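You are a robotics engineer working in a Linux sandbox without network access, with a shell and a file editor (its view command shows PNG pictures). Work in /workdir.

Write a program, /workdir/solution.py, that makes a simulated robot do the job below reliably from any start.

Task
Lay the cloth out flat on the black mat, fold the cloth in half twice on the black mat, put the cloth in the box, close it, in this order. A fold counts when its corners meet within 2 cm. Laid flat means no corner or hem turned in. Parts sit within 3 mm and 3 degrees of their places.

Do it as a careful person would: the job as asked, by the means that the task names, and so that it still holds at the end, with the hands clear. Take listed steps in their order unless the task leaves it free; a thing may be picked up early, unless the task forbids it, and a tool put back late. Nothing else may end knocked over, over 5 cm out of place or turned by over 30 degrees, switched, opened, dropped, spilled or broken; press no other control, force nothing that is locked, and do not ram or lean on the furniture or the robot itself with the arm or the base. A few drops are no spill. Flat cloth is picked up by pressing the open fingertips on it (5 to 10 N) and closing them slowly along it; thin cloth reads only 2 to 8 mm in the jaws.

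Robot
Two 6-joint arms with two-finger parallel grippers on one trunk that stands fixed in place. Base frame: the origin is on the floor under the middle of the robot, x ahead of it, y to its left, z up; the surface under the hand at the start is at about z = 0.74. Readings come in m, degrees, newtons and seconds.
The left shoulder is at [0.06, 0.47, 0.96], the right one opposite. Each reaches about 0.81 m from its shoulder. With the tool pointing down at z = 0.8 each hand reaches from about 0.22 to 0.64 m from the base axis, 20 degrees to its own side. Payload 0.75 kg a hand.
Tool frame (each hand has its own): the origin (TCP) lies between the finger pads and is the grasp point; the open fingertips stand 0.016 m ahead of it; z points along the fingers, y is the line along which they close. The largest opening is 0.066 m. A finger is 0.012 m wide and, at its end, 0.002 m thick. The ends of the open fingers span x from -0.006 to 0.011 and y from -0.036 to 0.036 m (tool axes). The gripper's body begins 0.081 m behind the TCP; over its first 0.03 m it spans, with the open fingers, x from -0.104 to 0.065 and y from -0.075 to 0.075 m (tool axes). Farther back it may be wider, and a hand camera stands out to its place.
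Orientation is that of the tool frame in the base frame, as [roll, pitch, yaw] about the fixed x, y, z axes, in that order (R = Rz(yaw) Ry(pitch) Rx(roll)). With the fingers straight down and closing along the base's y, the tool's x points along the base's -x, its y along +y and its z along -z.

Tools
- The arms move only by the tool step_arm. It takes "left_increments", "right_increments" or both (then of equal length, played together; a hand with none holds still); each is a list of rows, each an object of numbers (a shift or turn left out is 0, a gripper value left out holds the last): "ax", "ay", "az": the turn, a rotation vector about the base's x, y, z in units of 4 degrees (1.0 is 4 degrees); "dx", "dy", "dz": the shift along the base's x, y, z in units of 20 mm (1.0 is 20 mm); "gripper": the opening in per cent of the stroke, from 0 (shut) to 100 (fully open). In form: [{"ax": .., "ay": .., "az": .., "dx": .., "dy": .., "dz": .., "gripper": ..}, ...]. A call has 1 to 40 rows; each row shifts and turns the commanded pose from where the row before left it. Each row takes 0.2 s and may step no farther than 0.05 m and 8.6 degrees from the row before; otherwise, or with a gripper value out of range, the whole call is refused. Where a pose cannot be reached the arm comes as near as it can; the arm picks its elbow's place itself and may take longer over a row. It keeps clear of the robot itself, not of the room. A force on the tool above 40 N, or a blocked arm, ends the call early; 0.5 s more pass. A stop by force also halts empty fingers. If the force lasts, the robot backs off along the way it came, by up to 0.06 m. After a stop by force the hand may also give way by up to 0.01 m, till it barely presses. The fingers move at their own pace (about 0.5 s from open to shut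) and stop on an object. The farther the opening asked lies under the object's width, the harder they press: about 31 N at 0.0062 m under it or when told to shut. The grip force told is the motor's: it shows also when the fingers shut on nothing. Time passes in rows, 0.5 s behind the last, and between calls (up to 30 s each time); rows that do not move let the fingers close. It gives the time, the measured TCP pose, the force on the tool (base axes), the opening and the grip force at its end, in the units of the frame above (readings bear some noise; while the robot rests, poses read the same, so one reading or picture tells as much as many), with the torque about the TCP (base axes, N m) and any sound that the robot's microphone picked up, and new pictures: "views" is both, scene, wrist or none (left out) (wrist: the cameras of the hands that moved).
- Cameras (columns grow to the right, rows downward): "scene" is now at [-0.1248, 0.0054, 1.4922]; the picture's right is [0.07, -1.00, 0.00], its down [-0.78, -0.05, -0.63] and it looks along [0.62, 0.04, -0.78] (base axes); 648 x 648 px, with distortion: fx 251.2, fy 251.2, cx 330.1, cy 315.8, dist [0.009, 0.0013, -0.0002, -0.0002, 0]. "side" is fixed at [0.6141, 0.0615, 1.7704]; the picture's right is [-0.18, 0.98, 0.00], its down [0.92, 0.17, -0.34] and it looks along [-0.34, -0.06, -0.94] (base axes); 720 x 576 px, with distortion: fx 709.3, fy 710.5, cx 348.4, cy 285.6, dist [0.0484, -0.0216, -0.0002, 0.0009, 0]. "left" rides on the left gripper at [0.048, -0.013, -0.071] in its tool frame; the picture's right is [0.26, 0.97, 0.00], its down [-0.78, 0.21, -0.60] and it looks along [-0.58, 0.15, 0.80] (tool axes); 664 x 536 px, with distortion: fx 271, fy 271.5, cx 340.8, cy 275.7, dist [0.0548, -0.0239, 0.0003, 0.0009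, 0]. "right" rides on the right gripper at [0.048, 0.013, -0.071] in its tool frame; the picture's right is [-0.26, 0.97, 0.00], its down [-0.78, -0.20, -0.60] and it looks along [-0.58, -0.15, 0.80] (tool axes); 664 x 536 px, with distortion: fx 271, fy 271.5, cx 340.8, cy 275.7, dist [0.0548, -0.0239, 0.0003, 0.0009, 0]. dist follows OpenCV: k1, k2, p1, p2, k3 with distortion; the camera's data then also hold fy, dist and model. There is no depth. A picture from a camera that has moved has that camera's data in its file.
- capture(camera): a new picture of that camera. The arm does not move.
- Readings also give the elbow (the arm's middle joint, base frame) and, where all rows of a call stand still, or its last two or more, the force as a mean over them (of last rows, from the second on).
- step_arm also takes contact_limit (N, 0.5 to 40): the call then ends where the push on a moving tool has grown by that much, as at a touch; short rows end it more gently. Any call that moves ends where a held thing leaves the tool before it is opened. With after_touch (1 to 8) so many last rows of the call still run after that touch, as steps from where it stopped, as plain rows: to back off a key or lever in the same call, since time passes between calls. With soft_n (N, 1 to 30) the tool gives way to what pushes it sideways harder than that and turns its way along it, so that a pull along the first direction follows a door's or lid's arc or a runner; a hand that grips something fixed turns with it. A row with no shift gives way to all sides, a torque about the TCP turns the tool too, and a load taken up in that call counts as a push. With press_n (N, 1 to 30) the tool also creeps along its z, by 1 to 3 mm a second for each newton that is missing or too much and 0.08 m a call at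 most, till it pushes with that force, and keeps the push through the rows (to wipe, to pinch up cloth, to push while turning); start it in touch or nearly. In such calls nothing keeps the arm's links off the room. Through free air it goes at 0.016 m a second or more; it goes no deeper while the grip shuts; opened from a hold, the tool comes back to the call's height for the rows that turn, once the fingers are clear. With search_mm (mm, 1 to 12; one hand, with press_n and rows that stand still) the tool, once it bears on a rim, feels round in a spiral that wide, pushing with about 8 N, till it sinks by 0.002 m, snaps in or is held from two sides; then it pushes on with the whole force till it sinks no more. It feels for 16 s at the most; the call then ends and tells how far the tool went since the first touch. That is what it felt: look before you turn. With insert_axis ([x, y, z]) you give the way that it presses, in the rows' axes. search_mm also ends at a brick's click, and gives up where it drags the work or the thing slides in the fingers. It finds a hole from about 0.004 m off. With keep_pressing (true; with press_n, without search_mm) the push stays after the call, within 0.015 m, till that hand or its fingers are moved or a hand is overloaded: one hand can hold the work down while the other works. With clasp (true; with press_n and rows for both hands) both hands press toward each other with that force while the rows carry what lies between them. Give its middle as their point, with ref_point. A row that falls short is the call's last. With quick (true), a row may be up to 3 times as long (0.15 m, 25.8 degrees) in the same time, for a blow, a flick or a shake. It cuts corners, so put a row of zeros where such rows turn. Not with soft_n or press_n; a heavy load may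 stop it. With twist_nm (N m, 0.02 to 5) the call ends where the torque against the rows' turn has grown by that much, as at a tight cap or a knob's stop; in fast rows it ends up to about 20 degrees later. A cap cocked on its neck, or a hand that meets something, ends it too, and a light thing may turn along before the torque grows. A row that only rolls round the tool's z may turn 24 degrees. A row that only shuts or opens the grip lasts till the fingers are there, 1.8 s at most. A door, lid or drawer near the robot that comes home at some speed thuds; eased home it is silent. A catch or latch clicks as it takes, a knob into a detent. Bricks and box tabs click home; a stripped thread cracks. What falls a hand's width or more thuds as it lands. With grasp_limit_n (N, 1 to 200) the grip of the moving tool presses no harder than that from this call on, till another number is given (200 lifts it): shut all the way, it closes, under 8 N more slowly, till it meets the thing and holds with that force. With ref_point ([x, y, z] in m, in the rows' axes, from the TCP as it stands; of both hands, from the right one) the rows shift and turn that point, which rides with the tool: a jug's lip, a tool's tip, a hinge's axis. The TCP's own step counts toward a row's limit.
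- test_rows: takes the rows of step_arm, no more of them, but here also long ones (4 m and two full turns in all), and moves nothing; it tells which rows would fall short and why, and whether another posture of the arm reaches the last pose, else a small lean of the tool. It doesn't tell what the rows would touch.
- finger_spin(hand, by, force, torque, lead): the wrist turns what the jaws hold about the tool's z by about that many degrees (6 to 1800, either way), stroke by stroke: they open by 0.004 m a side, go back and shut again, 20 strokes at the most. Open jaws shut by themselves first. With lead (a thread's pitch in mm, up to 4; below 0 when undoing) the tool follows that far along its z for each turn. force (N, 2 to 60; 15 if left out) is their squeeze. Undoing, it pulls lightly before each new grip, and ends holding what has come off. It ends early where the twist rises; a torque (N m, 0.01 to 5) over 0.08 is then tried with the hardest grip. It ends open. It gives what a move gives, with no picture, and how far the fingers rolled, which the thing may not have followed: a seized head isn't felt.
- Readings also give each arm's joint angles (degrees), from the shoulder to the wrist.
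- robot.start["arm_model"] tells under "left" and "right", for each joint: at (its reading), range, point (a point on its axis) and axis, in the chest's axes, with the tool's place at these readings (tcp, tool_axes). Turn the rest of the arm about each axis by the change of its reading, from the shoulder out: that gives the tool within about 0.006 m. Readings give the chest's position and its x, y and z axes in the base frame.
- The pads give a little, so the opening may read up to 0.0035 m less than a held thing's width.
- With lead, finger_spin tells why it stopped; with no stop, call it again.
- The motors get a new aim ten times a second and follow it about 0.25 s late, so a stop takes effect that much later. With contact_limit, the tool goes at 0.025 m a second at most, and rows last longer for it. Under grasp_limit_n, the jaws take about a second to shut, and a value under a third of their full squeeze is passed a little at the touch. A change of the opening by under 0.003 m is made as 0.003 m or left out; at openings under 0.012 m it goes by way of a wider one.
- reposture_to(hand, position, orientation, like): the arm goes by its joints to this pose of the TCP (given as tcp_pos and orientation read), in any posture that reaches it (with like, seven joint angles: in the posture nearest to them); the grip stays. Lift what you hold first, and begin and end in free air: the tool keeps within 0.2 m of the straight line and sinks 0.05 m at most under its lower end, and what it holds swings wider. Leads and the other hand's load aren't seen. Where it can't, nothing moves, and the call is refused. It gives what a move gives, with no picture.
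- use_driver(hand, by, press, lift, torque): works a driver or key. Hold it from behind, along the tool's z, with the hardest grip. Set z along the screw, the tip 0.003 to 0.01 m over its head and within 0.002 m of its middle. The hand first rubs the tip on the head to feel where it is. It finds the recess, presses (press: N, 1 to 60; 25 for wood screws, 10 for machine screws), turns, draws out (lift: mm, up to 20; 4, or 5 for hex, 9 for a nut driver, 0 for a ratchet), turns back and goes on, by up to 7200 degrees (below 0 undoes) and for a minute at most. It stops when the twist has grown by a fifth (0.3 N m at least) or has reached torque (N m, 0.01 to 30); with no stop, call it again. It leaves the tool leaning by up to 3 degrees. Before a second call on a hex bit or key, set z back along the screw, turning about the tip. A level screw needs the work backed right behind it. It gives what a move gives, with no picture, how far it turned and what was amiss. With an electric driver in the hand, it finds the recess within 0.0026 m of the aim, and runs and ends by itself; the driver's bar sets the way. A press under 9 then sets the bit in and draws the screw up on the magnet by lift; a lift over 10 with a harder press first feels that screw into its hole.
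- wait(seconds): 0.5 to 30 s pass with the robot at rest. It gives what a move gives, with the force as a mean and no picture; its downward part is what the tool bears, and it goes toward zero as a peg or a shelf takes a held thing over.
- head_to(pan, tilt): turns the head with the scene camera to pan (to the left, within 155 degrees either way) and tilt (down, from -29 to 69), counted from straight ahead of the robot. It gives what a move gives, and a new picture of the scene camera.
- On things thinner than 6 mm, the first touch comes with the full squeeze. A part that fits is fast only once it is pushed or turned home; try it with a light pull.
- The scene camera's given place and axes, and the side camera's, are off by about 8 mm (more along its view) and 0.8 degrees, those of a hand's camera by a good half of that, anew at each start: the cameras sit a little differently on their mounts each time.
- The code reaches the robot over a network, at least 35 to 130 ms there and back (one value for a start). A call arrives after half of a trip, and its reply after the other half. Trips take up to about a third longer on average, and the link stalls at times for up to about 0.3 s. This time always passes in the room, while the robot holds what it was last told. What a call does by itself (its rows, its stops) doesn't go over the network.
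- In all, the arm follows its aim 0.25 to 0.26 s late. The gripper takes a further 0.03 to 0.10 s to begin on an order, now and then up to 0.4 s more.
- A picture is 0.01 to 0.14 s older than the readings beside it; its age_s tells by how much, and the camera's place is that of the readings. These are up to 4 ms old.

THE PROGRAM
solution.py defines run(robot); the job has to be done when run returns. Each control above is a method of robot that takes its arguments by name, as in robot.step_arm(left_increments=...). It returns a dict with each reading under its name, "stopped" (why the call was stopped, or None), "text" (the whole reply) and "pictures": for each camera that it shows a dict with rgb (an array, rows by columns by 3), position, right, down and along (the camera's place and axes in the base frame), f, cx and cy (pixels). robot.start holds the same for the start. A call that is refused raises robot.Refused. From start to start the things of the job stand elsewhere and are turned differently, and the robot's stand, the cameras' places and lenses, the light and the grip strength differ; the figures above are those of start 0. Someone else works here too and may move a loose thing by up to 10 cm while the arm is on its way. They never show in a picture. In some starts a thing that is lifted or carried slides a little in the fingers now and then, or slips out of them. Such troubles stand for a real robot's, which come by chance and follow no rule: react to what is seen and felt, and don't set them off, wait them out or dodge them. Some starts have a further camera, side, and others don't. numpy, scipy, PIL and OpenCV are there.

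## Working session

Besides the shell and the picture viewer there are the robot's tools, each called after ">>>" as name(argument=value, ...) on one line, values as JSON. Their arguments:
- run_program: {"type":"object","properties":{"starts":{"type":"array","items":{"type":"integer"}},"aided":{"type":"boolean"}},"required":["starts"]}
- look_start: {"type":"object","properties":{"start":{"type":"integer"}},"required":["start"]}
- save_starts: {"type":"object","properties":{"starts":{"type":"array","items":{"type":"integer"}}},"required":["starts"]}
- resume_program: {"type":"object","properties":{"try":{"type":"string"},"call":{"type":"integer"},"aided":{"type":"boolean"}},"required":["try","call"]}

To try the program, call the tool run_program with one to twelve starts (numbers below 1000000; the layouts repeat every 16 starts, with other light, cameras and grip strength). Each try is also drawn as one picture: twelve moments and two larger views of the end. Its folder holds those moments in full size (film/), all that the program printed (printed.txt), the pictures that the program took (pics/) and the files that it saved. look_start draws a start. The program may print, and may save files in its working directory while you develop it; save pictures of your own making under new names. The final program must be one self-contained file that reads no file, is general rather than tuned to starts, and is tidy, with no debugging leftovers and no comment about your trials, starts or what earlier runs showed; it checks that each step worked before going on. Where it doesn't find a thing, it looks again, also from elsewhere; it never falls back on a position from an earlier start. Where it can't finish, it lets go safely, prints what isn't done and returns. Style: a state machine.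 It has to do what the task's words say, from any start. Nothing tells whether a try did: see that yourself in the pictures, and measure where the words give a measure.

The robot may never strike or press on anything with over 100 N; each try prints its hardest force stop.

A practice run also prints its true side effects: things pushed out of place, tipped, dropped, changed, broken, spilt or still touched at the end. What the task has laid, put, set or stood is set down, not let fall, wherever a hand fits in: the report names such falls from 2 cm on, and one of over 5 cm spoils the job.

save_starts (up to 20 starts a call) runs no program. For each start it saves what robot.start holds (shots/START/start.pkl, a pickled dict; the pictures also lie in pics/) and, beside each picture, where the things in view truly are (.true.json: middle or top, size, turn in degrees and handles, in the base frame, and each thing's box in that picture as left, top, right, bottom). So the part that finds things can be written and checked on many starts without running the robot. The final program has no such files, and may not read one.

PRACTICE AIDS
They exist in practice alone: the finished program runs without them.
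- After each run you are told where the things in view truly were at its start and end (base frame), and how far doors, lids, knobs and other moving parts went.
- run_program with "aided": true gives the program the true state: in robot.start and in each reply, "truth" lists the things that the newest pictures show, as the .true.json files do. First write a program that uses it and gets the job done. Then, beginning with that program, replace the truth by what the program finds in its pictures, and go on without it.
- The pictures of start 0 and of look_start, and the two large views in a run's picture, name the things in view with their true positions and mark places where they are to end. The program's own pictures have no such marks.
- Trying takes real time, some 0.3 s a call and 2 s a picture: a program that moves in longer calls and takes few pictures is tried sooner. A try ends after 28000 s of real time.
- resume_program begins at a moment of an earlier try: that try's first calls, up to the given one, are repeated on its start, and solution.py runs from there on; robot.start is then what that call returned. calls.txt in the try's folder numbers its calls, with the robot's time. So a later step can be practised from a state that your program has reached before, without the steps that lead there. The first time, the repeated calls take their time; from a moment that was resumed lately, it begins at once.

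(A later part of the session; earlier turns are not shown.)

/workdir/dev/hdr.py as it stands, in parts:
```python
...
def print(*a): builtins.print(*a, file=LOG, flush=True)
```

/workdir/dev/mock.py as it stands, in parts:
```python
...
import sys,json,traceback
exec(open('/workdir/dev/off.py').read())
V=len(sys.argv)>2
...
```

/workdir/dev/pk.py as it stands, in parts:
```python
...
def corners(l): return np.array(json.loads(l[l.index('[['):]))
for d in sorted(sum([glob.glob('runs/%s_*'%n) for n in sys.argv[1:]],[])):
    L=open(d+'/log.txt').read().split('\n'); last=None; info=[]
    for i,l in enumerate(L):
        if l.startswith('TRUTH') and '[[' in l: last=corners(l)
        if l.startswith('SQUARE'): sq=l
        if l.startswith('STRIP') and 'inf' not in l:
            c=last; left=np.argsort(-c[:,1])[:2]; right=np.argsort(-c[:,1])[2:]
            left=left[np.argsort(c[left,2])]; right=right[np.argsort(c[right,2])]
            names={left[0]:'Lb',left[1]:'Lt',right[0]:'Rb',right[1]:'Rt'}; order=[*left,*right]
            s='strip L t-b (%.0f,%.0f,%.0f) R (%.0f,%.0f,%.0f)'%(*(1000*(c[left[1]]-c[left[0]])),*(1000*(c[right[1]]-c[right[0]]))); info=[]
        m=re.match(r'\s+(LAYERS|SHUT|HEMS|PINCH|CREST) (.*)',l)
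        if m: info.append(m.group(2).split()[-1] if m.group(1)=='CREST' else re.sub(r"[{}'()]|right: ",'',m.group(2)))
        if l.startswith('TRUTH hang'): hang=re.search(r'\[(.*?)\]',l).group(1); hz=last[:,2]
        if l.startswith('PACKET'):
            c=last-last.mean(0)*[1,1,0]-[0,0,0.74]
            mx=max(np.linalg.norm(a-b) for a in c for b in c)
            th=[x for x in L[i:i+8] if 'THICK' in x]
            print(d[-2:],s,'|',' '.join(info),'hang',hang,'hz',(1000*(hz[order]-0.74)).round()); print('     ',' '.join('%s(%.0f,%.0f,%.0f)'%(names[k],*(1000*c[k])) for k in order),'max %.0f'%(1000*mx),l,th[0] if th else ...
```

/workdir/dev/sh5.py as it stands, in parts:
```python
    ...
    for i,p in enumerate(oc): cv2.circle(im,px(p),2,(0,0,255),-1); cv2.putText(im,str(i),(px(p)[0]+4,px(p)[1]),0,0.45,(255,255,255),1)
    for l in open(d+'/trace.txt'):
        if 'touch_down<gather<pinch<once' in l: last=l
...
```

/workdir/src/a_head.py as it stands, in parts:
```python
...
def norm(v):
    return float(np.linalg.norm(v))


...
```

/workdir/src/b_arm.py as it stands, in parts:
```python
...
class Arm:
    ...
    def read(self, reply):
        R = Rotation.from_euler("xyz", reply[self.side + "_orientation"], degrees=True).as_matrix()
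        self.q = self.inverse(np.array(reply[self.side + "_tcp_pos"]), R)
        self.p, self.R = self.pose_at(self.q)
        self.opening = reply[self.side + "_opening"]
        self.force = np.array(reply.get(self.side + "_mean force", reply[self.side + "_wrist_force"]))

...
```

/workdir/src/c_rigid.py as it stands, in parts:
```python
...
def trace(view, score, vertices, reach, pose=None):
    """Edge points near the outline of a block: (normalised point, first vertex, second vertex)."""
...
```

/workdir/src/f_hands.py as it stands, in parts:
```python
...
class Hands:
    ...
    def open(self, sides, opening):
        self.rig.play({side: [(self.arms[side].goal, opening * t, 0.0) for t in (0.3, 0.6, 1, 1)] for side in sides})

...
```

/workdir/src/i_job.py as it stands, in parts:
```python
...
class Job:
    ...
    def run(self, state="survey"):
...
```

```bash
cd /workdir && awk '/== fold_once 1/,/== spread/' runs/095_start100/log.txt | cut -c1-220 | head -50; cat runs/095_start100/shots.txt | cat -n | tr '\n' ';' | sed 's/  */ /g' | cut -c1-1200; cat runs/095_start92/log.txt | grep -v "^  \|SQUARE\|UNEVEN" | cut -c1-150 | sed -n 1,60p
```

```text
== fold_once 1 t=471
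SAVED fold_once1 time 470.9
  LANDED {'left': array([ 1.2, -0.4,  2.2]), 'right': array([-0.1,  1. ,  2.2])}
  PINCH {'left': (0.0024, 0), 'right': (0.0022, 0)}
TRUTH hang [0.0024, 0.0022] t=498 open 0.08 top 0.936 sides [310, 14, 309, 14] max 313 [[0.224, 0.106, 0.78], [0.237, 0.102, 0.781], [0.227, -0.207, 0.779], [0.213, -0.204, 0.781]]
TRUTH laid [0.0024, 0.0022] [array([-0.,  0., -1.]), array([-0.01, -0.01, -1.  ])] t=504 open 0.49 top 0.765 sides [312, 4, 317, 13] max 318 [[0.32, 0.108, 0.745], [0.319, 0.107, 0.741], [0.319, -0.21, 0.741], [0.317, -0
== check_strip 1 t=507
TRUTH look 9 check_strip t=516 open 0.49 top 0.755 sides [312, 4, 317, 13] max 318 [[0.32, 0.108, 0.745], [0.319, 0.107, 0.741], [0.319, -0.21, 0.741], [0.317, -0.204, 0.752]]
SQUARE [321. 162. 319. 162.] skew 1 share 0.528 ragged 4 blunt [7. 7. 2. 3.]
STRIP 6
SAY first fold, mm: 6.31, good
== fold_twice 1 t=516
SAVED fold_twice1 time 515.5
  FEEL [ 0.5 -3.5] 2.97 [ 2.  -1.2 12. ] roll 1.63
  FEEL [ 0.9 -0.2] 3.53 [-0.3  2.9 10. ] roll -2.67
  LEVEL -0.08 [ 1.6339 -2.6742]
  FEEL [-0.5  0. ] 4.53 [  7.4 -12.2  11.6] roll -0.31
  FEEL [ 0.3 -2.4] 3.67 [-1.2  7.  10.1] roll -0.37
  LAYERS 1
   STOP t=556 stopped in row 2 (left hand): the held thing left the tool; the commanded pose is now the measured one
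  SHUT 0.0026
TRUTH first t=559 open 0.48 top 0.763 sides [277, 6, 285, 14] max 285 [[0.308, 0.087, 0.747], [0.309, 0.089, 0.741], [0.309, -0.196, 0.741], [0.312, -0.19, 0.753]]
  FEEL [0.6 0.2] 4.27 [  7.5 -11.9  11.4] roll -0.32
  CREST [ 0.3282 -0.0503  0.7528] 8.9
  HEMS 0.004
TRUTH held t=579 open 0.47 top 0.767 sides [278, 9, 283, 12] max 283 [[0.302, 0.088, 0.746], [0.309, 0.089, 0.741], [0.308, -0.194, 0.741], [0.311, -0.19, 0.752]]
TRUTH leaned 34 6 t=585 open 0.47 top 0.764 sides [275, 9, 280, 12] max 280 [[0.302, 0.088, 0.746], [0.309, 0.089, 0.741], [0.307, -0.191, 0.741], [0.31, -0.187, 0.752]]
  LANDED {'right': array([0.4, 0. , 1.3])}
   STOP t=594 stopped in row 3 (right hand): the held thing left the tool; the commanded pose is now the measured one
  PINCH {'right': (0.0, 6)}
  LANDED {'right': array([0.6, 1. , 1.7])}
   STOP t=604 stopped in row 4 (right hand): the force on the tool passed its limit at 40 N (the readings are from after the stop); the commanded pose is now the me
  PINCH {'right': (0.0, 6)}
  LANDED {'right': array([-0. , -0.9,  1.4])}
  PINCH {'right': (0.0, 6)}
== check_packet 1 t=621
TRUTH look 10 check_packet t=630 open 0.47 top 0.764 sides [275, 8, 280, 12] max 280 [[0.303, 0.087, 0.746], [0.309, 0.089, 0.741], [0.307, -0.191, 0.741], [0.31, -0.188, 0.752]]
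SQUARE [284. 149. 310. 164.] skew 2 share 0.477 ragged 6 blunt [3. 3. 4. 7.]
PACKET inf
SAY second fold, mm: inf, to be done again
== check_strip 2 t=630
TRUTH look 11 check_strip t=639 open 0.47 top 0.764 sides [275, 8, 280, 12] max 280 [[0.303, 0.087, 0.746], [0.309, 0.089, 0.741], [0.307, -0.191, 0.741], [0.31, -0.188, 0.752]]
SQUARE [284. 149. 310. 164.] skew 1 share 0.477 ragged 5 blunt [3. 3. 3. 7.]
STRIP inf
SAY first fold, mm: inf, to be done again
== spread 9 t=639
 1	1 spread 0.18; 2	2 spread 0.18; 3	3 spread 0.48; 4	4 spread 0.70; 5	5 spread 0.98; 6	laid; 7	6 spread 0.96; 8	ironed; 9	7 spread 0.99; 10	laid; 11	8 spread 0.99; 12	ironed; 13	hang; 14	9 check_strip 0.49; 15	layers 1; 16	first; 17	again; 18	back; 19	crest; 20	held; 21	10 check_packet 0.47; 22	11 check_strip 0.47; 23	12 spread 0.47; 24	13 spread 0.88; 25	laid; 26	14 spread 0.97; 27	laid; 28	15 spread 0.99; 29	ironed; 30	hang; 31	16 check_strip 0.50; 32	layers 1; 33	first; 34	again; 35	back; 36	crest; 37	held; 38	hang; 39	17 check_packet 0.28; 40	18 spread 0.28; 41	19 spread 0.54; 42	20 spread 0.51; 43	21 spread 0.92; 44	laid; 45	22 spread 1.00; 46	laid; 47	23 spread 0.99; 48	ironed; 49	24 spread 0.94; 50	laid; 51	25 spread 0.95; 52	ironed; 53	26 spread 0.99; 54	laid; 55	27 spread 0.99; 56	ironed; 57	28 spread 1.00; 58	laid;
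== survey 1 t=0
SURVEY {'lid': array([ 0.5308, -0.3269, 51.7011]), 'box': array([ 0.4596,  0.2631, 29.1049])} [1 1 1 1 1 1 1 1 1 1 1 1 1 1 1 1 1 1 1 1]
== clear 1 t=55
FIND lid right [ 0.531  -0.3269 51.589 ] 97
== clear 2 t=86
FIND box left [ 0.4602  0.2629 29.0905] 106
== clear 3 t=109
== spread 1 t=112
SAVED spread1 time 111.5
TRUTH look 1 spread t=117 open 0.19 top 0.803 sides [119, 113, 75, 204] max 204 [[0.438, 0.077, 0.741], [0.51, -0.01, 0.741], [0.509, -0.085, 0.743], 
CHOSEN [('left', 'c3/9mm', np.float64(2.7)), ('right', 'c0/57mm', np.float64(2.9))] [(96, 18, 21), (115, 42, 53)]
SPAN 0.207 [0.0022, 0.0042]
== spread 2 t=160
TRUTH look 2 spread t=169 open 0.36 top 0.788 sides [251, 19, 220, 235] max 251 [[0.291, -0.142, 0.742], [0.305, -0.129, 0.741], [0.484, -0.001, 0.741
CHOSEN [('left', 'c2/59mm', np.float64(2.6)), ('right', 'c1/70mm', np.float64(4.1))] [(157, 24, 32), (164, 24, 25)]
SPAN 0.102 [0.0022, 0.0022]
== spread 3 t=214
TRUTH look 3 spread t=224 open 0.41 top 0.783 sides [68, 121, 250, 285] max 322 [[0.322, -0.108, 0.745], [0.443, -0.115, 0.742], [0.565, 0.103, 0.741]
CHOSEN [('left', 'c3/3mm', np.float64(1.6)), ('right', 'c1/58mm', np.float64(4.2))] [(-1, 12, 14), (166, 0, 12)]
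SPAN 0.366 [0.0029, 0.0029]
== spread 4 t=279
TRUTH look 4 spread t=288 open 0.45 top 0.768 sides [284, 177, 265, 269] max 341 [[0.418, -0.055, 0.741], [0.278, -0.163, 0.741], [0.471, 0.018, 0.744
CHOSEN [('left', 'c3/108mm', np.float64(4.3)), ('right', 'c0/35mm', np.float64(2.3))] [(187, 0, 20), (181, 18, 20)]
SPAN 0.167 [0.0022, 0.003]
== spread 5 t=334
TRUTH look 5 spread t=344 open 0.41 top 0.771 sides [99, 177, 89, 225] max 225 [[0.37, 0.072, 0.746], [0.388, -0.104, 0.741], [0.474, -0.12, 0.756], [
CHOSEN [('left', 'c3/25mm', np.float64(5.3)), ('right', 'c1/52mm', np.float64(1.9))] [(28, 0, 1), (140, 12, 12)]
== spread 6 t=372
TRUTH look 6 spread t=380 open 0.41 top 0.781 sides [105, 179, 79, 224] max 224 [[0.369, 0.071, 0.741], [0.393, -0.106, 0.741], [0.47, -0.123, 0.749],
CHOSEN [('left', 'c1/25mm', np.float64(1.7)), ('right', 'c2/115mm', np.float64(5.3))] [(182, 42, 70), (171, 42, 54)]
SPAN 0.139 [0.0024, 0.0045]
== spread 7 t=438
TRUTH look 7 spread t=446 open 0.58 top 0.783 sides [218, 201, 122, 210] max 278 [[0.48, 0.112, 0.741], [0.284, 0.068, 0.741], [0.299, -0.053, 0.741],
CHOSEN [('left', 'c2/54mm', np.float64(2.7)), ('right', 'c3/11mm', np.float64(2.5))] [(-91, 0, 8), (103, 0, 2)]
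SPAN 0.239 [0.0019, 0.0016]
== spread 8 t=492
TRUTH look 8 spread t=504 open 0.48 top 0.771 sides [192, 149, 141, 297] max 319 [[0.43, 0.022, 0.741], [0.436, 0.171, 0.741], [0.333, 0.074, 0.741], 
CHOSEN [('left', 'c1/45mm', np.float64(6.2)), ('right', 'c0/83mm', np.float64(3.4))] [(118, 0, 4), (159, 18, 20)]
SPAN 0.202 [0.0026, 0.0022]
== spread 9 t=558
TRUTH look 9 spread t=567 open 0.43 top 0.776 sides [210, 218, 111, 166] max 261 [[0.467, 0.046, 0.747], [0.257, 0.105, 0.741], [0.338, 0.03, 0.753], 
CHOSEN [('left', 'c0/17mm', np.float64(2.0)), ('right', 'c3/13mm', np.float64(2.7))] [(70, 0, 11), (92, 6, 9)]
SPAN 0.189 [0.0045, 0.0032]
== spread 10 t=615
TRUTH look 10 spread t=624 open 0.79 top 0.768 sides [196, 285, 284, 299] max 390 [[0.582, 0.09, 0.747], [0.299, 0.124, 0.741], [0.283, -0.16, 0.741],
CHOSEN [('left', 'c0/130mm', np.float64(4.1)), ('right', 'c1/112mm', np.float64(4.1))] [(162, 12, 20), (197, 12, 15)]
SPAN 0.158 [0.0018, 0.0026]
== spread 11 t=668
TRUTH look 11 spread t=680 open 0.49 top 0.788 sides [224, 188, 104, 184] max 286 [[0.417, 0.137, 0.755], [0.473, -0.041, 0.775], [0.476, -0.143, 0.75
CHOSEN [('left', 'c0/10mm', np.float64(3.2)), ('right', 'c1/41mm', np.float64(1.5))] [(186, 0, 9), (158, 0, 1)]
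SPAN 0.338 [0.0043, 0.0026]
== spread 12 t=739
TRUTH look 12 spread t=748 open 0.55 top 0.766 sides [239, 282, 285, 229] max 409 [[0.248, 0.17, 0.766], [0.472, 0.0, 0.747], [0.31, -0.234, 0.753], [
CHOSEN [('left', 'c3/39mm', np.float64(2.4)), ('right', 'c2/6mm', np.float64(3.1))] [(66, 24, 44), (105, 24, 26)]
SPAN 0.165 [0.0022, 0.0022]
== spread 13 t=787
TRUTH look 13 spread t=797 open 0.62 top 0.767 sides [170, 207, 187, 297] max 357 [[0.275, 0.108, 0.741], [0.479, 0.075, 0.741], [0.575, -0.084, 0.762
CHOSEN [('left', 'c0/42mm', np.float64(2.9)), ('right', 'c1/60mm', np.float64(3.7))] [(150, 0, 17), (175, 30, 50)]
SPAN 0.162 [0.0037, 0.0024]
== spread 14 t=848
```

```bash
cd /workdir && cat > dev/miss.py <<'P'
import sys,re,glob,pickle,numpy as np
exec(open('/workdir/dev/off.py').read())
log=lambda *a:None
ims=[]
for d in sorted(sum([glob.glob('runs/%s_*'%n) for n in sys.argv[1:]],[])):
    L=open(d+'/log.txt').read().split('\n'); T=[l for l in open(d+'/trace.txt')]
    for i,l in enumerate(L):
        if l.startswith('== fold_twice'):
            t0=float(l.split('t=')[1]); j=next(k for k in range(i+1,len(L)) if L[k].startswith('==')); t1=float(L[j].split('t=')[1])
            look=int(next(x for x in L[i::-1] if x.startswith('TRUTH look')).split()[2])
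            single=[x for x in L[i::-1] if x.startswith("  LANDED {'left'")][0]
            zs=re.findall(r"([-\d.]+)\s*\]\)",single)
            land=[re.findall(r"array\(\[(.*?)\]",x)[0] for x in L[i:j] if x.startswith("  LANDED")]
            pin=[re.findall(r"\((.*?)\)",x)[0] for x in L[i:j] if x.startswith("  PINCH")]
            lev=[x.split()[1] for x in L[i:j] if x.startswith("  LEVEL")]
            lean=[x.split()[2:4] for x in L[i:j] if x.startswith("TRUTH leaned")]
            print(d[5:8],d.split('start')[1],'single',zs[-1:], 'lean',lean,'land',[re.sub(r'\s','',x) for x in land],pin)
P
python3 dev/miss.py 093 095; cat dev/off.py
```

```text
093 80 single ['3.1'] lean [['36', '6']] land ['0.7,2.2,2.7'] ['0.0015, 6']
093 81 single ['2.7'] lean [['36', '6']] land ['0.2,1.1,2.9'] ['0.0019, 6']
093 83 single ['4.1'] lean [['34', '6']] land ['0.6,-0.1,3.8'] ['0.0063, 6']
093 83 single ['3.8'] lean [['34', '6']] land ['0.4,-0.3,4.'] ['0.0019, 6']
093 84 single ['1.7'] lean [['34', '6']] land ['0.5,-0.8,1.9'] ['0.0022, 6']
093 85 single ['-2.4'] lean [['36', '6']] land ['0.8,-0.3,-2.9'] ['0.0022, 6']
093 86 single ['1.2'] lean [['36', '6']] land ['0.2,-0.3,1.7'] ['0.0072, 6']
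093 87 single ['2.5'] lean [['36', '6']] land ['1.3,1.5,2.8'] ['0.0015, 6']
093 88 single ['3.2'] lean [['34', '6']] land ['1.9,1.3,3.4'] ['0.0017, 6']
093 89 single ['-1.6'] lean [['36', '6']] land ['1.5,0.7,-1.7', '0.6,1.,-1.', '0.3,1.2,-1.8'] ['0.0, 6', '0.0, 6', '0.0, 6']
093 89 single ['-1.8'] lean [['31', '0']] land ['0.8,-1.2,-1.3'] ['0.0021, 0']
093 90 single ['0.8'] lean [['34', '6']] land ['0.9,0.7,1.'] ['0.0019, 6']
093 91 single ['1.3'] lean [['34', '6']] land ['2.1,1.5,1.2'] ['0.0019, 6']
095 100 single ['2.2'] lean [['34', '6']] land ['0.4,0.,1.3', '0.6,1.,1.7', '-0.,-0.9,1.4'] ['0.0, 6', '0.0, 6', '0.0, 6']
095 100 single ['2.1'] lean [['34', '6']] land ['-1.4,-0.5,2.1'] ['0.0022, 6']
095 101 single ['-3.7'] lean [['34', '6']] land ['2.8,1.4,-4.7', '0.2,0.8,-3.6', '2.8,0.7,-5.5'] ['0.0, 6', '0.0, 6', '0.0004, 6']
095 101 single ['-4.1'] lean [['34', '6']] land ['-0.2,0.8,-4.5'] ['0.002, 6']
095 102 single ['4.7'] lean [['31', '6']] land ['2.2,2.4,5.'] ['0.0017, 6']
095 102 single ['4.5'] lean [['36', '6']] land ['0.7,0.2,4.7'] ['0.0054, 6']
095 102 single ['4.6'] lean [['34', '6']] land ['1.5,0.6,5.'] ['0.0058, 6']
095 103 single ['4.1'] lean [] land [] []
095 103 single ['4.1'] lean [['34', '6']] land ['0.5,1.8,3.4', '0.9,0.1,3.2', '0.6,0.4,2.9'] ['0.0, 6', '0.0, 6', '0.0016, 6']
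095 93 single ['3.9'] lean [['36', '6']] land ['0.8,-0.3,4.6'] ['0.002, 6']
095 94 single ['2.5'] lean [['31', '0']] land ['0.7,-0.8,2.9'] ['0.0019, 0']
095 94 single ['2.6'] lean [['31', '0']] land ['1.3,2.1,2.8'] ['0.0022, 0']
095 94 single ['2.5'] lean [['31', '0']] land ['-1.1,-0.7,2.5'] ['0.0024, 0']
095 95 single ['2.4'] lean [['27', '0']] land ['1.1,1.2,2.2', '1.9,4.4,1.6'] ['0.0, 0', '0.0015, 2']
095 96 single ['2.'] lean [['36', '6']] land ['1.2,2.,2.'] ['0.0057, 6']
095 96 single ['2.'] lean [['34', '6']] land ['1.2,1.8,1.9', '1.2,-0.1,2.6', '-0.1,-0.1,1.6'] ['0.0, 6', '0.0, 6', '0.0, 6']
095 97 single ['3.1'] lean [['34', '6']] land ['-1.2,-0.9,3.5'] ['0.0017, 6']
095 98 single ['4.4'] lean [['34', '6']] land ['-0.7,-0.6,4.5'] ['0.0023, 6']
095 98 single ['4.2'] lean [['31', '0']] land ['-0.5,0.3,4.3'] ['0.0046, 0']
095 99 single ['3.9'] lean [['36', '6']] land ['0.5,-0.7,3.6', '1.2,1.5,4.', '2.3,1.3,3.1'] ['0.0, 6', '0.0, 6', '0.0, 6']
095 99 single ['4.1'] lean [['34', '6']] land ['0.3,0.3,3.7'] ['0.0055, 6']
import sys,glob,os,pickle,io,builtins
src=''.join(open(f).read() for f in sorted(glob.glob('/workdir/src/[a-y]_*.py')))
exec(src)
np.set_printoptions(precision=4, suppress=True, linewidth=170)
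log=print
def mkview(d):
    v=View.__new__(View); v.__dict__.update(d); return v
def load(f):
    d=pickle.load(open(f,'rb')); d['views']=[mkview(v) for v in d['views']]; return d
def thing(r, n):
    t = [t for t in r.get('truth', []) if t['name'] == n]
    return t[0] if t else None
def state(f):
    st=pickle.load(open(f,'rb')); rig=Rig.__new__(Rig); rig.arms={}; rig.scene_error=st['scene']; rig.stopped=None
    for s,d in st['arms'].items():
        a=Arm.__new__(Arm); a.__dict__.update(d); rig.arms[s]=a
    room=Room(rig); room.places=st['places']; return rig,room
_c=open('/workdir/dev/common.py').read()
exec(_c[_c.index('def topview'):_c.index('SHOTS = []')]); exec(_c[_c.index('def mosaic'):_c.index('class Lab')])
def grid(ims,cols,out='/workdir/view/m.png'):
    ims=list(ims)
    while len(ims)%cols: ims.append(np.zeros_like(ims[0]))
    cv2.imwrite(out,np.vstack([np.hstack(ims[i:i+cols]) for i in range(0,len(ims),cols)]))
```

```bash
cd /workdir && cat dev/pick.py; for s in 100 101 96 99; do grep -n "check_packet 0.4\|check_strip" runs/095_start$s/shots.txt | tr '\n' ';'; echo; done; awk '$1>575 && $1<612' runs/095_start100/trace.txt | cut -c1-200
```

```text
"""pick.py W COLS NAMES... : NAMES like 074_start32:12,13"""
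import sys,cv2,numpy as np,glob
W=int(sys.argv[1]); C=int(sys.argv[2]); ims=[]
for a in sys.argv[3:]:
    d,ks=a.split(':'); fs=sorted(glob.glob('/workdir/runs/%s*/shot*.png'%d))
    for k in ks.split(','):
        im=cv2.resize(cv2.imread(fs[int(k)-1] if int(k)>0 else fs[int(k)]),(W,W),interpolation=cv2.INTER_AREA); cv2.putText(im,d[-2:]+':'+k,(3,W-6),0,0.5,(255,255,255),1); ims.append(im)
while len(ims)%C: ims.append(np.zeros_like(ims[0]))
cv2.imwrite('/workdir/view/m.png',np.vstack([np.hstack(ims[i:i+C]) for i in range(0,len(ims),C)]))
14:9 check_strip 0.49;21:10 check_packet 0.47;22:11 check_strip 0.47;31:16 check_strip 0.50;
14:9 check_strip 0.50;21:10 check_packet 0.45;46:30 check_strip 0.52;
18:10 check_strip 0.53;56:27 check_strip 0.50;63:28 check_packet 0.45;
14:8 check_strip 0.52;21:9 check_packet 0.43;39:22 check_strip 0.50;
575.7 4 follow<go<settle<take_hems<twice<fold_twice l [ 0.328 -0.05   0.753] o0.0276 f[-0.  1.  1.] 
577.6 4 shut<take_hems<twice<fold_twice l [ 0.328 -0.05   0.753] o0.0040 f[-2.  4.  1.] 
578.6 2 follow<keep_going<take_hems<twice<fold_twice l [ 0.328 -0.05   0.756] o0.0040 f[  4. -10.  -3.] 
580.3 4 follow<keep_going<take_fold<twice<fold_twice l [ 0.328 -0.05   0.754] o0.0040 f[ 1. -2.  3.] 
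583.3 12 swing<take_fold<twice<fold_twice r [ 0.469 -0.149  0.797] o0.0416 f[-6. -5.  0.] 
584.9 5 follow<take_fold<twice<fold_twice r [ 0.468 -0.051  0.765] o0.0416 f[-8. -8.  1.] 
586.0 2 follow<go<touch_down<gather<pinch<take_fold r [ 0.466 -0.05   0.755] o0.0416 f[-6. -8.  1.] 
587.1 2 follow<go<touch_down<gather<pinch<take_fold r [ 0.471 -0.05   0.752] o0.0416 f[-8. -9.  2.] 
588.5 4 follow<go<touch_down<gather<pinch<take_fold r [ 0.469 -0.05   0.743] o0.0416 f[3. 2. 2.] 
589.5 2 follow<go<touch_down<gather<pinch<take_fold r [ 0.469 -0.05   0.742] o0.0420 f[ 3.  4. 11.] 
590.5 2 press<touch_down<gather<pinch<take_fold<twice r [ 0.469 -0.05   0.742] o0.0416 f[10.  8. 12.] 
592.7 4 shut<gather<pinch<take_fold<twice<fold_twice r [ 0.467 -0.053  0.741] o0.0000 f[ 1. -2. 12.] 
594.4 3 follow<keep_going<gather<pinch<take_fold<twice r [ 0.468 -0.049  0.758] o0.0000 f[-7. -8.  0.] stopped in row 3 (right hand): the held thing left the tool; the commanded pose is now the measur
595.4 2 follow<keep_going<gather<pinch<take_fold<twice r [ 0.466 -0.054  0.741] o0.0000 f[-10. -10.   9.] 
596.8 4 swing<pinch<take_fold<twice<fold_twice r [ 0.47  -0.054  0.762] o0.0416 f[ 4.  5. -3.] 
598.0 2 follow<go<touch_down<gather<pinch<take_fold r [ 0.467 -0.051  0.755] o0.0416 f[-7. -7.  3.] 
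599.0 2 follow<go<touch_down<gather<pinch<take_fold r [ 0.466 -0.051  0.75 ] o0.0416 f[-0. -2.  2.] 
600.2 3 follow<go<touch_down<gather<pinch<take_fold r [ 0.469 -0.049  0.743] o0.0416 f[1. 2. 2.] 
601.2 2 follow<go<touch_down<gather<pinch<take_fold r [ 0.469 -0.049  0.742] o0.0418 f[-2.  0.  9.] 
602.2 2 press<touch_down<gather<pinch<take_fold<twice r [ 0.469 -0.049  0.742] o0.0416 f[ 7.  7. 14.] 
603.8 4 shut<gather<pinch<take_fold<twice<fold_twice r [ 0.468 -0.059  0.742] o0.0040 f[-0. -3. 16.] stopped in row 4 (right hand): the force on the tool passed its limit at 40 N (the readings are fro
605.2 4 shut<gather<pinch<take_fold<twice<fold_twice r [ 0.468 -0.059  0.742] o0.0000 f[6. 6. 7.] 
606.5 3 follow<keep_going<gather<pinch<take_fold<twice r [ 0.471 -0.046  0.767] o0.0000 f[-1. -2. -4.] 
607.9 4 swing<pinch<take_fold<twice<fold_twice r [ 0.468 -0.049  0.768] o0.0420 f[-8. -9.  1.] 
609.0 2 follow<go<touch_down<gather<pinch<take_fold r [ 0.467 -0.051  0.755] o0.0420 f[-2. -2.  2.] 
610.0 2 follow<go<touch_down<gather<pinch<take_fold r [ 0.469 -0.049  0.752] o0.0420 f[2. 2. 1.] 
611.4 4 follow<go<touch_down<gather<pinch<take_fold r [ 0.468 -0.051  0.742] o0.0420 f[-7. -9.  4.] 
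```

```bash
cd /workdir && python3 dev/pick.py 400 4 095_start100:14,21 095_start101:14,21 095_start96:56,63 095_start99:14,21 095_start100:31,39 095_start94:18,26 && cat -n runs/095_start94/shots.txt | grep "check_" | tr '\n' ';'
```

```text
    13	8 check_strip 0.51;    21	9 check_packet 0.27;    31	15 check_strip 0.51;    39	16 check_packet 0.26;    55	27 check_strip 0.49;    63	28 check_packet 0.27;
```

View /workdir/view/m.png

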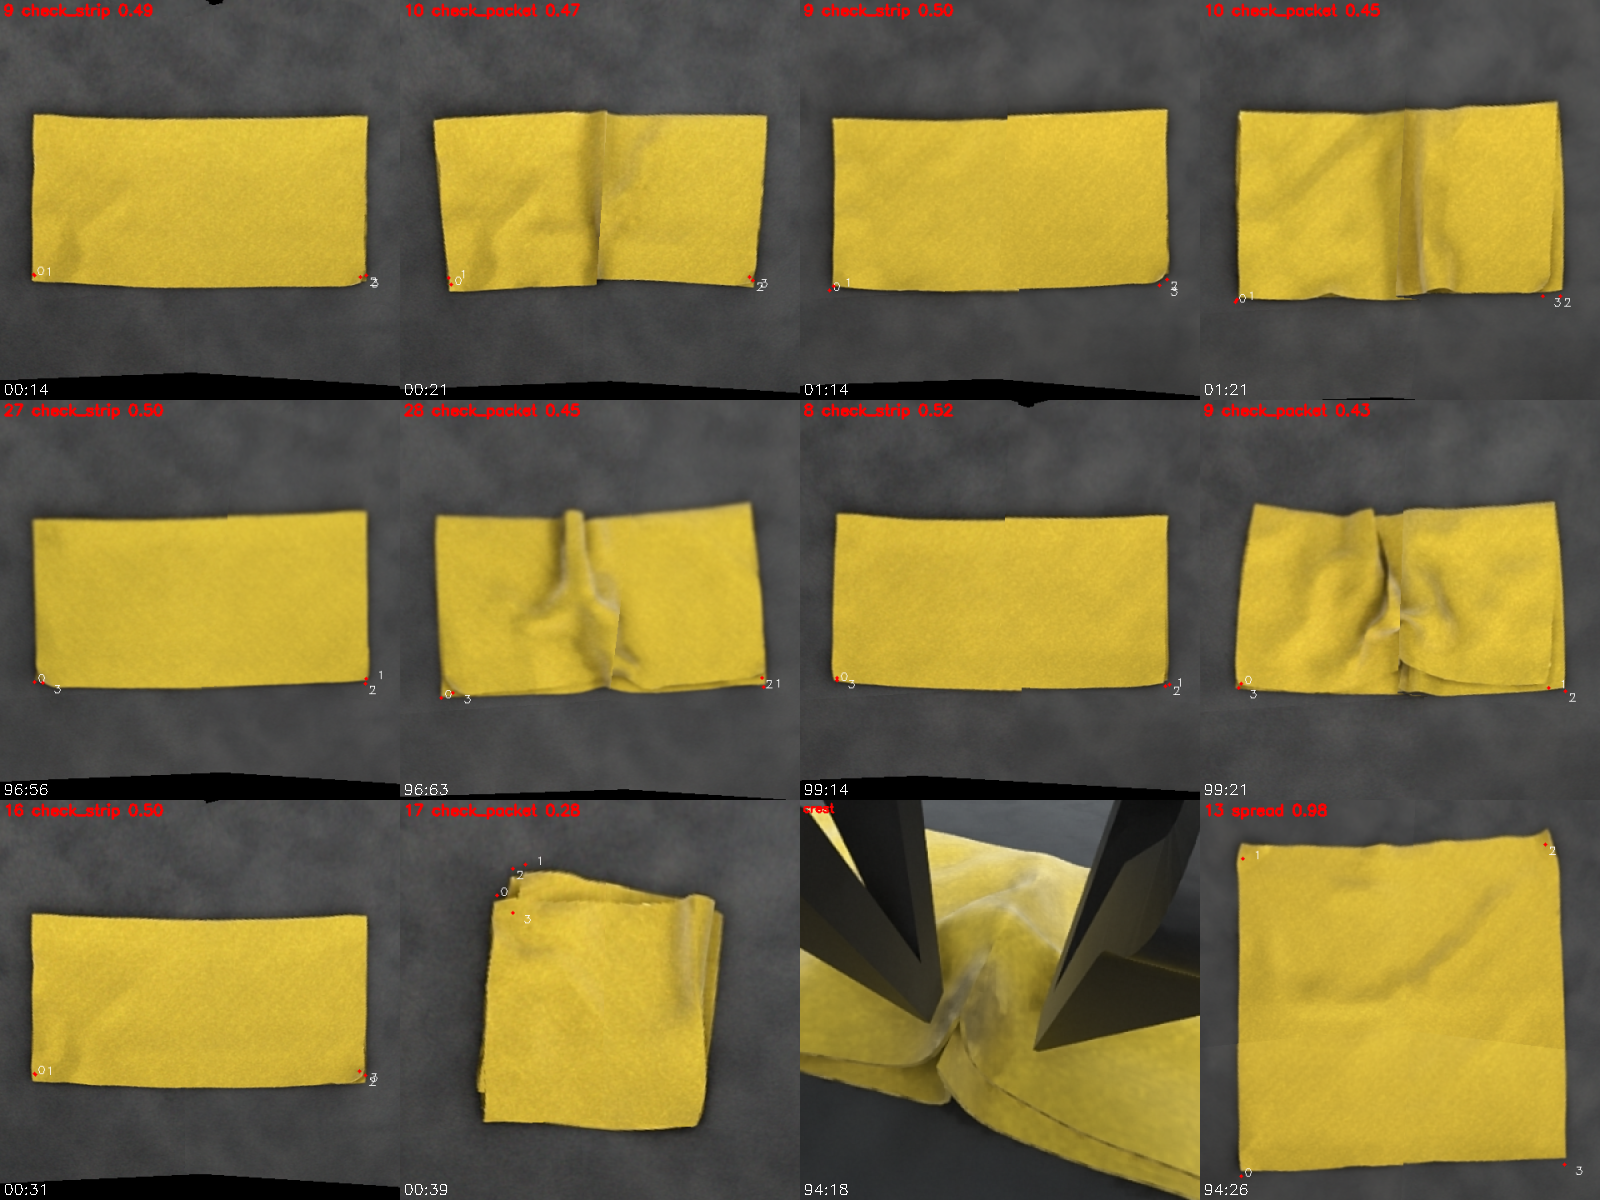

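```bash
cd /workdir && cat > dev/stages.py <<'P'
import sys,re,glob,json,numpy as np
def corners(l): return np.array(json.loads(l[l.index('[['):]))
def sp(c,n=3): return 1000*max(np.linalg.norm((a-b)[:n]) for a in c for b in c)
for d in sorted(sum([glob.glob('runs/%s_*'%n) for n in sys.argv[1:]],[])):
    L=open(d+'/log.txt').read().split('\n')
    for i,l in enumerate(L):
        if l.startswith('== fold_twice'):
            j=next((k for k in range(i+1,len(L)) if L[k].startswith(('== spread','== fold','== return','== check_strip'))),len(L))
            out=[]
            for x in L[i:j]:
                m=re.match(r'TRUTH (hang|laid|ear|look|felt|way|box)',x)
                if m: c=corners(x); out.append('%s %.0f/%.0f'%(m.group(1),sp(c,2),sp(c)))
                m=re.match(r'\s*(EAROFF|TAKEN|THICK|PACKET|INBOX|HEMS) (.*)',x)
                if m: out.append(m.group(1)[0]+m.group(1)[1:3].lower()+' '+re.sub(r'\s+',' ',m.group(2)))
                if x.startswith('  PINCH') and 'right' in x: out.append('R'+re.findall(r"\((.*?),",x)[0])
            print(d[5:8],d.split('start')[1],' | '.join(out))
P
python3 dev/stages.py 090 091 092 093 095 | cut -c1-250
```

```text
093 80 Hem 0.0042 | R0.0015 | hang 24/24 | laid 13/13 | ear 10/10 | look 10/10 | Pac 17 | Thi 3.26 | Ear [-2. 13.] | Tak 0.0043 | way 10/10 | way 16/16 | box 16/16 | Inb 18
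093 81 Hem 0.0037 | R0.0019 | hang 30/31 | laid 14/15 | ear 14/15 | look 13/14 | Pac 14 | Thi 2.62 | Ear [1. 4.] | Tak 0.0022 | way 22/22 | way 77/77 | box 77/77 | Inb 53
093 83 Hem 0.0048 | R0.0063 | hang 33/33 | look 16/24 | Pac 21 | Thi 1.52
093 83 Hem 0.0041 | R0.0019 | hang 39/39 | laid 15/20 | ear 16/20 | look 15/20 | Pac 17 | Thi 1.70
093 84 Hem 0.0037 | R0.0022 | hang 35/35 | laid 17/25 | ear 17/26 | look 18/26 | Pac 16 | Thi 1.90 | Ear [0. 7.] | Tak 0.0033 | way 17/23 | way 33/40 | box 33/41 | Inb inf
093 85 Hem 0.0031 | R0.0022 | hang 29/30 | laid 15/21 | ear 15/20 | look 14/20 | Pac 11 | Thi 2.32 | Ear [ 1. 19.] | Tak 0.0037 | way 14/17 | way 22/24 | box 22/24 | Inb 11
093 86 Hem 0.0032 | R0.0072 | hang 29/30 | laid 20/21 | ear 21/21 | look 21/21 | Pac 16 | Thi 2.28 | Ear [-5. 12.] | Tak 0.0036 | way 25/25 | way 22/23 | box 21/22 | Inb 22
093 87 Hem 0.0034 | R0.0015 | hang 34/34 | laid 9/18 | ear 10/17 | look 10/17 | Pac 11 | Thi 2.09 | Ear [-4. 20.] | Tak 0.0027 | way 16/17 | way 23/28 | box 23/28 | Inb 30
093 88 Hem 0.0035 | R0.0017 | hang 33/33 | laid 10/11 | ear 9/9 | look 10/11 | Pac 22 | Thi 3.34 | Ear [-5. 17.] | Tak 0.0043 | way 8/9 | way 17/17 | box 17/17 | Inb 0
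093 89 Hem 0.0049 | R0.0 | R0.0 | R0.0 | look 259/259 | Pac inf
093 89 Hem 0.006 | R0.0021 | hang 55/55 | laid 12/15 | ear 12/14 | look 13/15 | Pac 12 | Thi 2.49 | Ear [-7. 16.] | Tak 0.0039 | way 12/13 | way 17/22 | box 17/22 | Inb 19
093 90 Hem 0.0036 | R0.0019 | hang 46/46 | laid 19/23 | ear 18/22 | look 18/22 | Pac 22 | Thi 1.86
093 91 Hem 0.0048 | R0.0019 | hang 26/26 | laid 16/20 | ear 16/20 | look 15/19 | Pac 15 | Thi 2.48 | Ear [-7. 17.] | Tak 0.0032 | way 20/20 | way 15/17 | box 15/18 | Inb 0
095 100 Hem 0.004 | R0.0 | R0.0 | R0.0 | look 280/280 | Pac inf
095 100 Hem 0.0034 | R0.0022 | hang 20/30 | laid 33/33 | ear 35/35 | look 35/35 | Pac 45
095 101 Hem 0.0032 | R0.0 | R0.0 | R0.0004 | look 278/278 | Pac inf
095 101 Hem 0.004 | R0.002 | hang 24/24 | laid 9/10 | ear 10/10 | look 10/10 | Pac 15 | Thi 2.85 | felt 10/10 | Ear [-9. 30.] | Tak 0.0056 | way 17/17 | way 14/14 | box 15/15 | Inb 15
095 102 Hem 0.0031 | R0.0017 | hang 50/50 | laid 24/24 | ear 23/23 | look 23/23 | Pac 28
095 102 Hem 0.0058 | R0.0054 | hang 31/42 | laid 39/40 | ear 39/40 | look 39/39 | Pac 49
095 102 Hem 0.0034 | R0.0058 | hang 25/26 | look 9/15 | Pac 10 | Thi 3.31 | felt 9/15 | Ear [ 8. -6.] | Tak 0.0 | Tak 0.0 | way 16/20 | way 25/25 | box 25/25 | Inb 32 | box 151/151
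095 103 Hem 0.0 | look 305/305 | Pac inf
095 103 Hem 0.0036 | R0.0 | R0.0 | R0.0016 | hang 49/50 | laid 51/51 | ear 50/51 | look 50/51 | Pac 65
095 93 Hem 0.0054 | R0.002 | hang 33/33 | laid 21/24 | ear 20/23 | look 19/23 | Pac 14 | Thi 2.62 | felt 20/20 | Ear [-10. 10.] | Tak 0.01 | way 20/20 | way 22/28 | box 23/29 | Inb 13
095 94 Hem 0.0038 | R0.0019 | hang 56/57 | laid 27/27 | ear 28/28 | look 28/29 | Pac 32
095 94 Hem 0.0032 | R0.0022 | hang 50/50 | laid 14/20 | ear 13/19 | look 13/19 | Pac 24
095 94 Hem 0.0027 | R0.0024 | hang 50/50 | laid 32/32 | ear 31/31 | look 31/31 | Pac 33
095 95 Hem 0.0107 | R0.0 | R0.0015 | hang 137/140 | laid 178/178 | ear 175/175 | look 176/176 | Pac inf
095 96 Hem 0.0035 | R0.0057 | hang 28/28 | laid 11/22 | ear 12/21 | look 11/21 | Pac 7 | Thi 3.09 | felt 22/26 | Ear [ 1. 12.] | Tak 0.0019 | way 25/33 | way 40/41 | box 41/42 | Inb 39 | box 108/110
095 96 Hem 0.0043 | R0.0 | R0.0 | R0.0 | look 282/282 | Pac inf
095 97 Hem 0.0042 | R0.0017 | hang 38/39 | laid 25/29 | ear 25/30 | look 25/29 | Pac 29
095 98 Hem 0.0033 | R0.0023 | hang 21/21 | laid 11/12 | ear 12/13 | look 11/12 | Pac 14 | Thi 2.86 | felt 11/12 | Ear [-6. 22.] | Tak 0.0023 | way 20/20 | way 27/28 | box 27/28 | Inb 49 | box 154/155
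095 98 Hem 0.0036 | R0.0046 | hang 37/38 | laid 13/24 | ear 15/25 | look 15/25 | Pac 12 | Thi 2.24 | felt 15/25
095 99 Hem 0.002 | R0.0 | R0.0 | R0.0 | look 276/276 | Pac inf
095 99 Hem 0.0035 | R0.0055 | hang 42/42 | laid 13/17 | ear 12/18 | look 11/18 | Pac 8 | Thi 2.88 | felt 13/18 | Ear [ 0. 16.] | Tak 0.0031 | way 25/28 | way 33/37 | box 32/36 | Inb 38 | box 191/191
```

```bash
cd /workdir && cat > dev/hems.py <<'P'
import sys,re,glob,json,numpy as np
def corners(l): return np.array(json.loads(l[l.index('[['):]))
for d in sorted(sum([glob.glob('runs/%s_*'%n) for n in sys.argv[1:]],[])):
    L=open(d+'/log.txt').read().split('\n')
    for i,l in enumerate(L):
        if l.startswith('== fold_twice'):
            j=next((k for k in range(i+1,len(L)) if L[k].startswith('==')),len(L))
            c0=corners(next(x for x in L[i::-1] if x.startswith('TRUTH look')))
            left=np.argsort(-c0[:,1])[:2]; right=np.argsort(-c0[:,1])[2:]
            o=[*left[np.argsort(c0[left,2])],*right[np.argsort(c0[right,2])]]
            out=[]; feels=[]
            for x in L[i:j]:
                m=re.match(r'TRUTH (first|held|hang|laid)',x)
                if m:
                    c=corners(x)[o]; k=m.group(1)
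                    if k in('first','held'): e=1000*(c-c0[o]); out.append('%s L %3.0f %3.0f R %3.0f %3.0f dx %3.0f %3.0f'%(k,-e[0,1],-e[1,1],e[2,1],e[3,1],e[1,0]-e[0,0],e[3,0]-e[2,0]))
                    elif k=='hang': out.append('hz %3.0f %3.0f %3.0f %3.0f'%tuple(1000*(c[:,2]-.74))+' y %3.0f %3.0f %3.0f %3.0f'%tuple(1000*(c[:,1]-.08)))
                    else: out.append('=> %.0f'%(1000*max(np.linalg.norm((a-b)[:2]) for a in c for b in c)))
                m=re.match(r'\s*(HEMS|LEVEL|SHUT|CREST) (.*)',x)
                if m: out.append(m.group(1)[0]+(m.group(2).split()[-1 if m.group(1)=='CREST' else 0]).replace('0.00',''))
            print(d[5:8],'%3s'%d.split('start')[1],' '.join(out))
P
python3 dev/hems.py 093 095 | cut -c1-250
```

```text
093  80 L0.31 S19 first L  18  16 R  15  18 dx   4   0 C10.7 H42 held L  23  21 R  15  16 dx   5   1 hz  26  31  24  27 y   0 -15  -1  -5 => 13
093  81 L0.50 S22 first L  20  22 R  14  19 dx   7   3 C9.4 H37 held L  20  19 R  16  20 dx   6   0 hz  21  33  25  35 y  -2 -14   0  -2 => 14
093  83 L0.19 S22 first L  18  22 R  22  18 dx   2   8 C10.0 H48 held L  19  20 R  22  24 dx   0   2 hz  30  39  27  39 y -14 -12  -3  -2
093  83 L0.40 S22 first L  15  17 R  21  19 dx   3   1 C10.2 H41 held L  22  22 R  20  16 dx   3   3 hz  25  32  31  33 y  -5 -24 -13 -14 => 15
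093  84 L0.14 S22 first L  13  19 R  14  20 dx   4   4 C10.6 H37 held L  16  21 R  16  28 dx   0  -4 hz  28  41  30  37 y -12 -16 -19  -5 => 17
093  85 L0.42 S35 first L  24  20 R  15  15 dx  -5   5 C12.5 H31 held L  18  19 R  24  22 dx  -3   4 hz  31  25  26  38 y -16 -15 -23 -24 => 15
093  86 L0.40 S24 first L  19  18 R  15  16 dx   3   4 C11.2 H32 held L  19  20 R  17  16 dx   3   3 hz  29  38  26  37 y  -8 -34 -15 -22 => 20
093  87 L0.19 S8 first L  17  18 R  17  17 dx   5   1 C12.3 H34 held L  17  16 R  17  15 dx   4   1 hz  20  27  21  24 y  -6  -7  -6  -2 => 9
093  88 L0.41 S2 first L  21  21 R  14  13 dx   7   2 C10.2 H35 held L  21  21 R  15  16 dx   7   1 hz  22  27  18  26 y  -6 -15  -3 -14 => 10
093  89 L0.26 S26 first L  35  34 R  26  21 dx   1   4 C9.6 H49 held L  35  30 R  26  18 dx   2   3
093  89 L0.14 S21 first L  22  19 R  19  17 dx  -2   5 C5.8 H6 held L  19  19 R  20  20 dx  -1   4 hz  41  34  30  44 y  -5  -4   2  -9 => 12
093  90 L-0.07 S2 first L  16  20 R  16  22 dx   4   2 C8.8 H36 held L  18  21 R  17  19 dx   2  -1 hz  34  43  35  42 y  -7 -20 -20 -12 => 19
093  91 L0.35 S2 first L  20  16 R  17  15 dx   8   2 C10.0 H48 held L  20  16 R  17  18 dx   7  -1 hz  30  37  28  34 y  -6 -10 -10  -2 => 16
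095 100 L-0.08 S26 first L  18  21 R  14  14 dx  -2   5 C8.9 H4 held L  18  20 R  16  14 dx  -8   5
095 100 L0.13 S28 first L  17  22 R  19  35 dx   0  -2 C9.5 H34 held L  19  43 R  19  36 dx -13  -8 hz  23  48  22  43 y  -8   9  -1   1 => 33
095 101 L0.57 S24 first L  16  21 R  18  30 dx  -2   0 C10.7 H32 held L  16  20 R  19  29 dx  -6   0
095 101 L0.37 S32 first L  18  20 R  20  23 dx   0   4 C9.0 H4 held L  22  23 R  20  16 dx  -1   4 hz  31  38  29  37 y -11  -7  -4  -8 => 9
095 102 L0.55 S2 first L  26  22 R  11  11 dx   6   3 C9.4 H31 held L  26  20 R  19  20 dx   4   1 hz  41  59  45  55 y  54  71  60  54 => 24
095 102 L0.50 S2 first L  13  15 R  21  21 dx   1   4 C11.5 H58 held L  13  10 R  23  26 dx   3   1 hz  27  20  24  49 y  -3  -6   1   9 => 39
095 102 L0.07 S17 first L  20  24 R  18  13 dx   5  -3 C10.2 H34 held L  20  24 R  16  13 dx   3  -5 hz  27  34  29  27 y  -3 -13  -7  -9
095 103 L0.02 S0.0 first L  -0   8 R  14  14 dx   4   3 C9.4 H0.0 held L  -0   5 R  14  12 dx   4   3
095 103 L0.01 S2 first L  14  17 R  12  15 dx   5  -2 C10.1 H36 held L  14  23 R  16  38 dx  -2 -12 hz  11  40  17  36 y   8  19 -22  -4 => 51
095  93 L0.46 S24 first L  21  18 R  14  17 dx   6   6 C10.5 H54 held L  20  17 R  14  13 dx   6   6 hz  30  38  26  33 y -13  -6   1 -17 => 21
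095  94 L0.62 S27 first L  17  21 R  18  19 dx  -2   5 C9.8 H38 held L  20  27 R  18  22 dx  -3   2 hz  29  40  23  31 y -24 -15   3  -5 => 27
095  94 L0.56 S27 first L  18  17 R  19  21 dx   0   4 C11.2 H32 held L  20  24 R  19  19 dx  -3   3 hz  21  34  25  28 y  -9  -4  -3  -5 => 14
095  94 L0.47 S24 first L  16  21 R  22  23 dx  -2   6 C12.9 H27 held L  17  22 R  22  20 dx  -8   6 hz  23  33  22  33 y -11 -10   5   2 => 32
095  95 L0.37 S27 first L  15  17 R  39  21 dx   1   0 C5.7 H0.0107 held L  14  15 R  39  21 dx   2   6 hz   1  29  28   1 y -127 -36   5 -93 => 178
095  96 L0.01 S22 first L  23  23 R  12  16 dx   4   1 C9.9 H35 held L  23  21 R  15  20 dx   3   0 hz  29  34  32  33 y  -1  -8   1  -3 => 11
095  96 L0.11 S22 first L  12  16 R  23  21 dx   7   8 C8.5 H43 held L  12  13 R  22  22 dx   6   6
095  97 L0.25 S22 first L  20  24 R  17  20 dx   2   6 C10.6 H42 held L  21  38 R  18  21 dx -16   3 hz  27  43  23  35 y -18  -2   0  -6 => 25
095  98 L0.42 S23 first L  17  18 R  13  13 dx   6   6 C10.1 H33 held L  17  17 R  15  17 dx   3   3 hz  22  31  26  29 y -11  -7 -14 -10 => 11
095  98 L0.18 S26 first L  17  21 R  21  25 dx   7   3 C10.5 H36 held L  17  17 R  20  24 dx   8   1 hz  33  40  26  36 y -10 -11 -11  -5 => 13
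095  99 L-0.01 S26 first L  18  21 R  43  29 dx   1  -4 C12.3 H2 held L  18  19 R  39  28 dx   0  -4
095  99 L-0.07 S18 first L  15  10 R  22  19 dx  -5   4 C9.3 H35 held L  22  21 R  22  16 dx  -5   4 hz  38  25  29  37 y -15  -8  -8 -10 => 13
```

```bash
cd /workdir && python3 - <<'P'
import subprocess,glob
def idx(d):
    L=open(glob.glob('runs/%s*/shots.txt'%d)[0]).read().split('\n'); return [i+1 for i,l in enumerate(L) if l.startswith('layers')]
args=[]
for d,n in (('095_start100',1),('095_start102',0),('095_start102',1),('095_start97',0),('095_start98',0)):
    k=idx(d)[n]; args.append('%s:%s'%(d,','.join(str(k+i) for i in (0,1,2,3,4,5))))
subprocess.run(['python3','dev/pick.py','300','6']+args)
P
```

```text
(no output)
```

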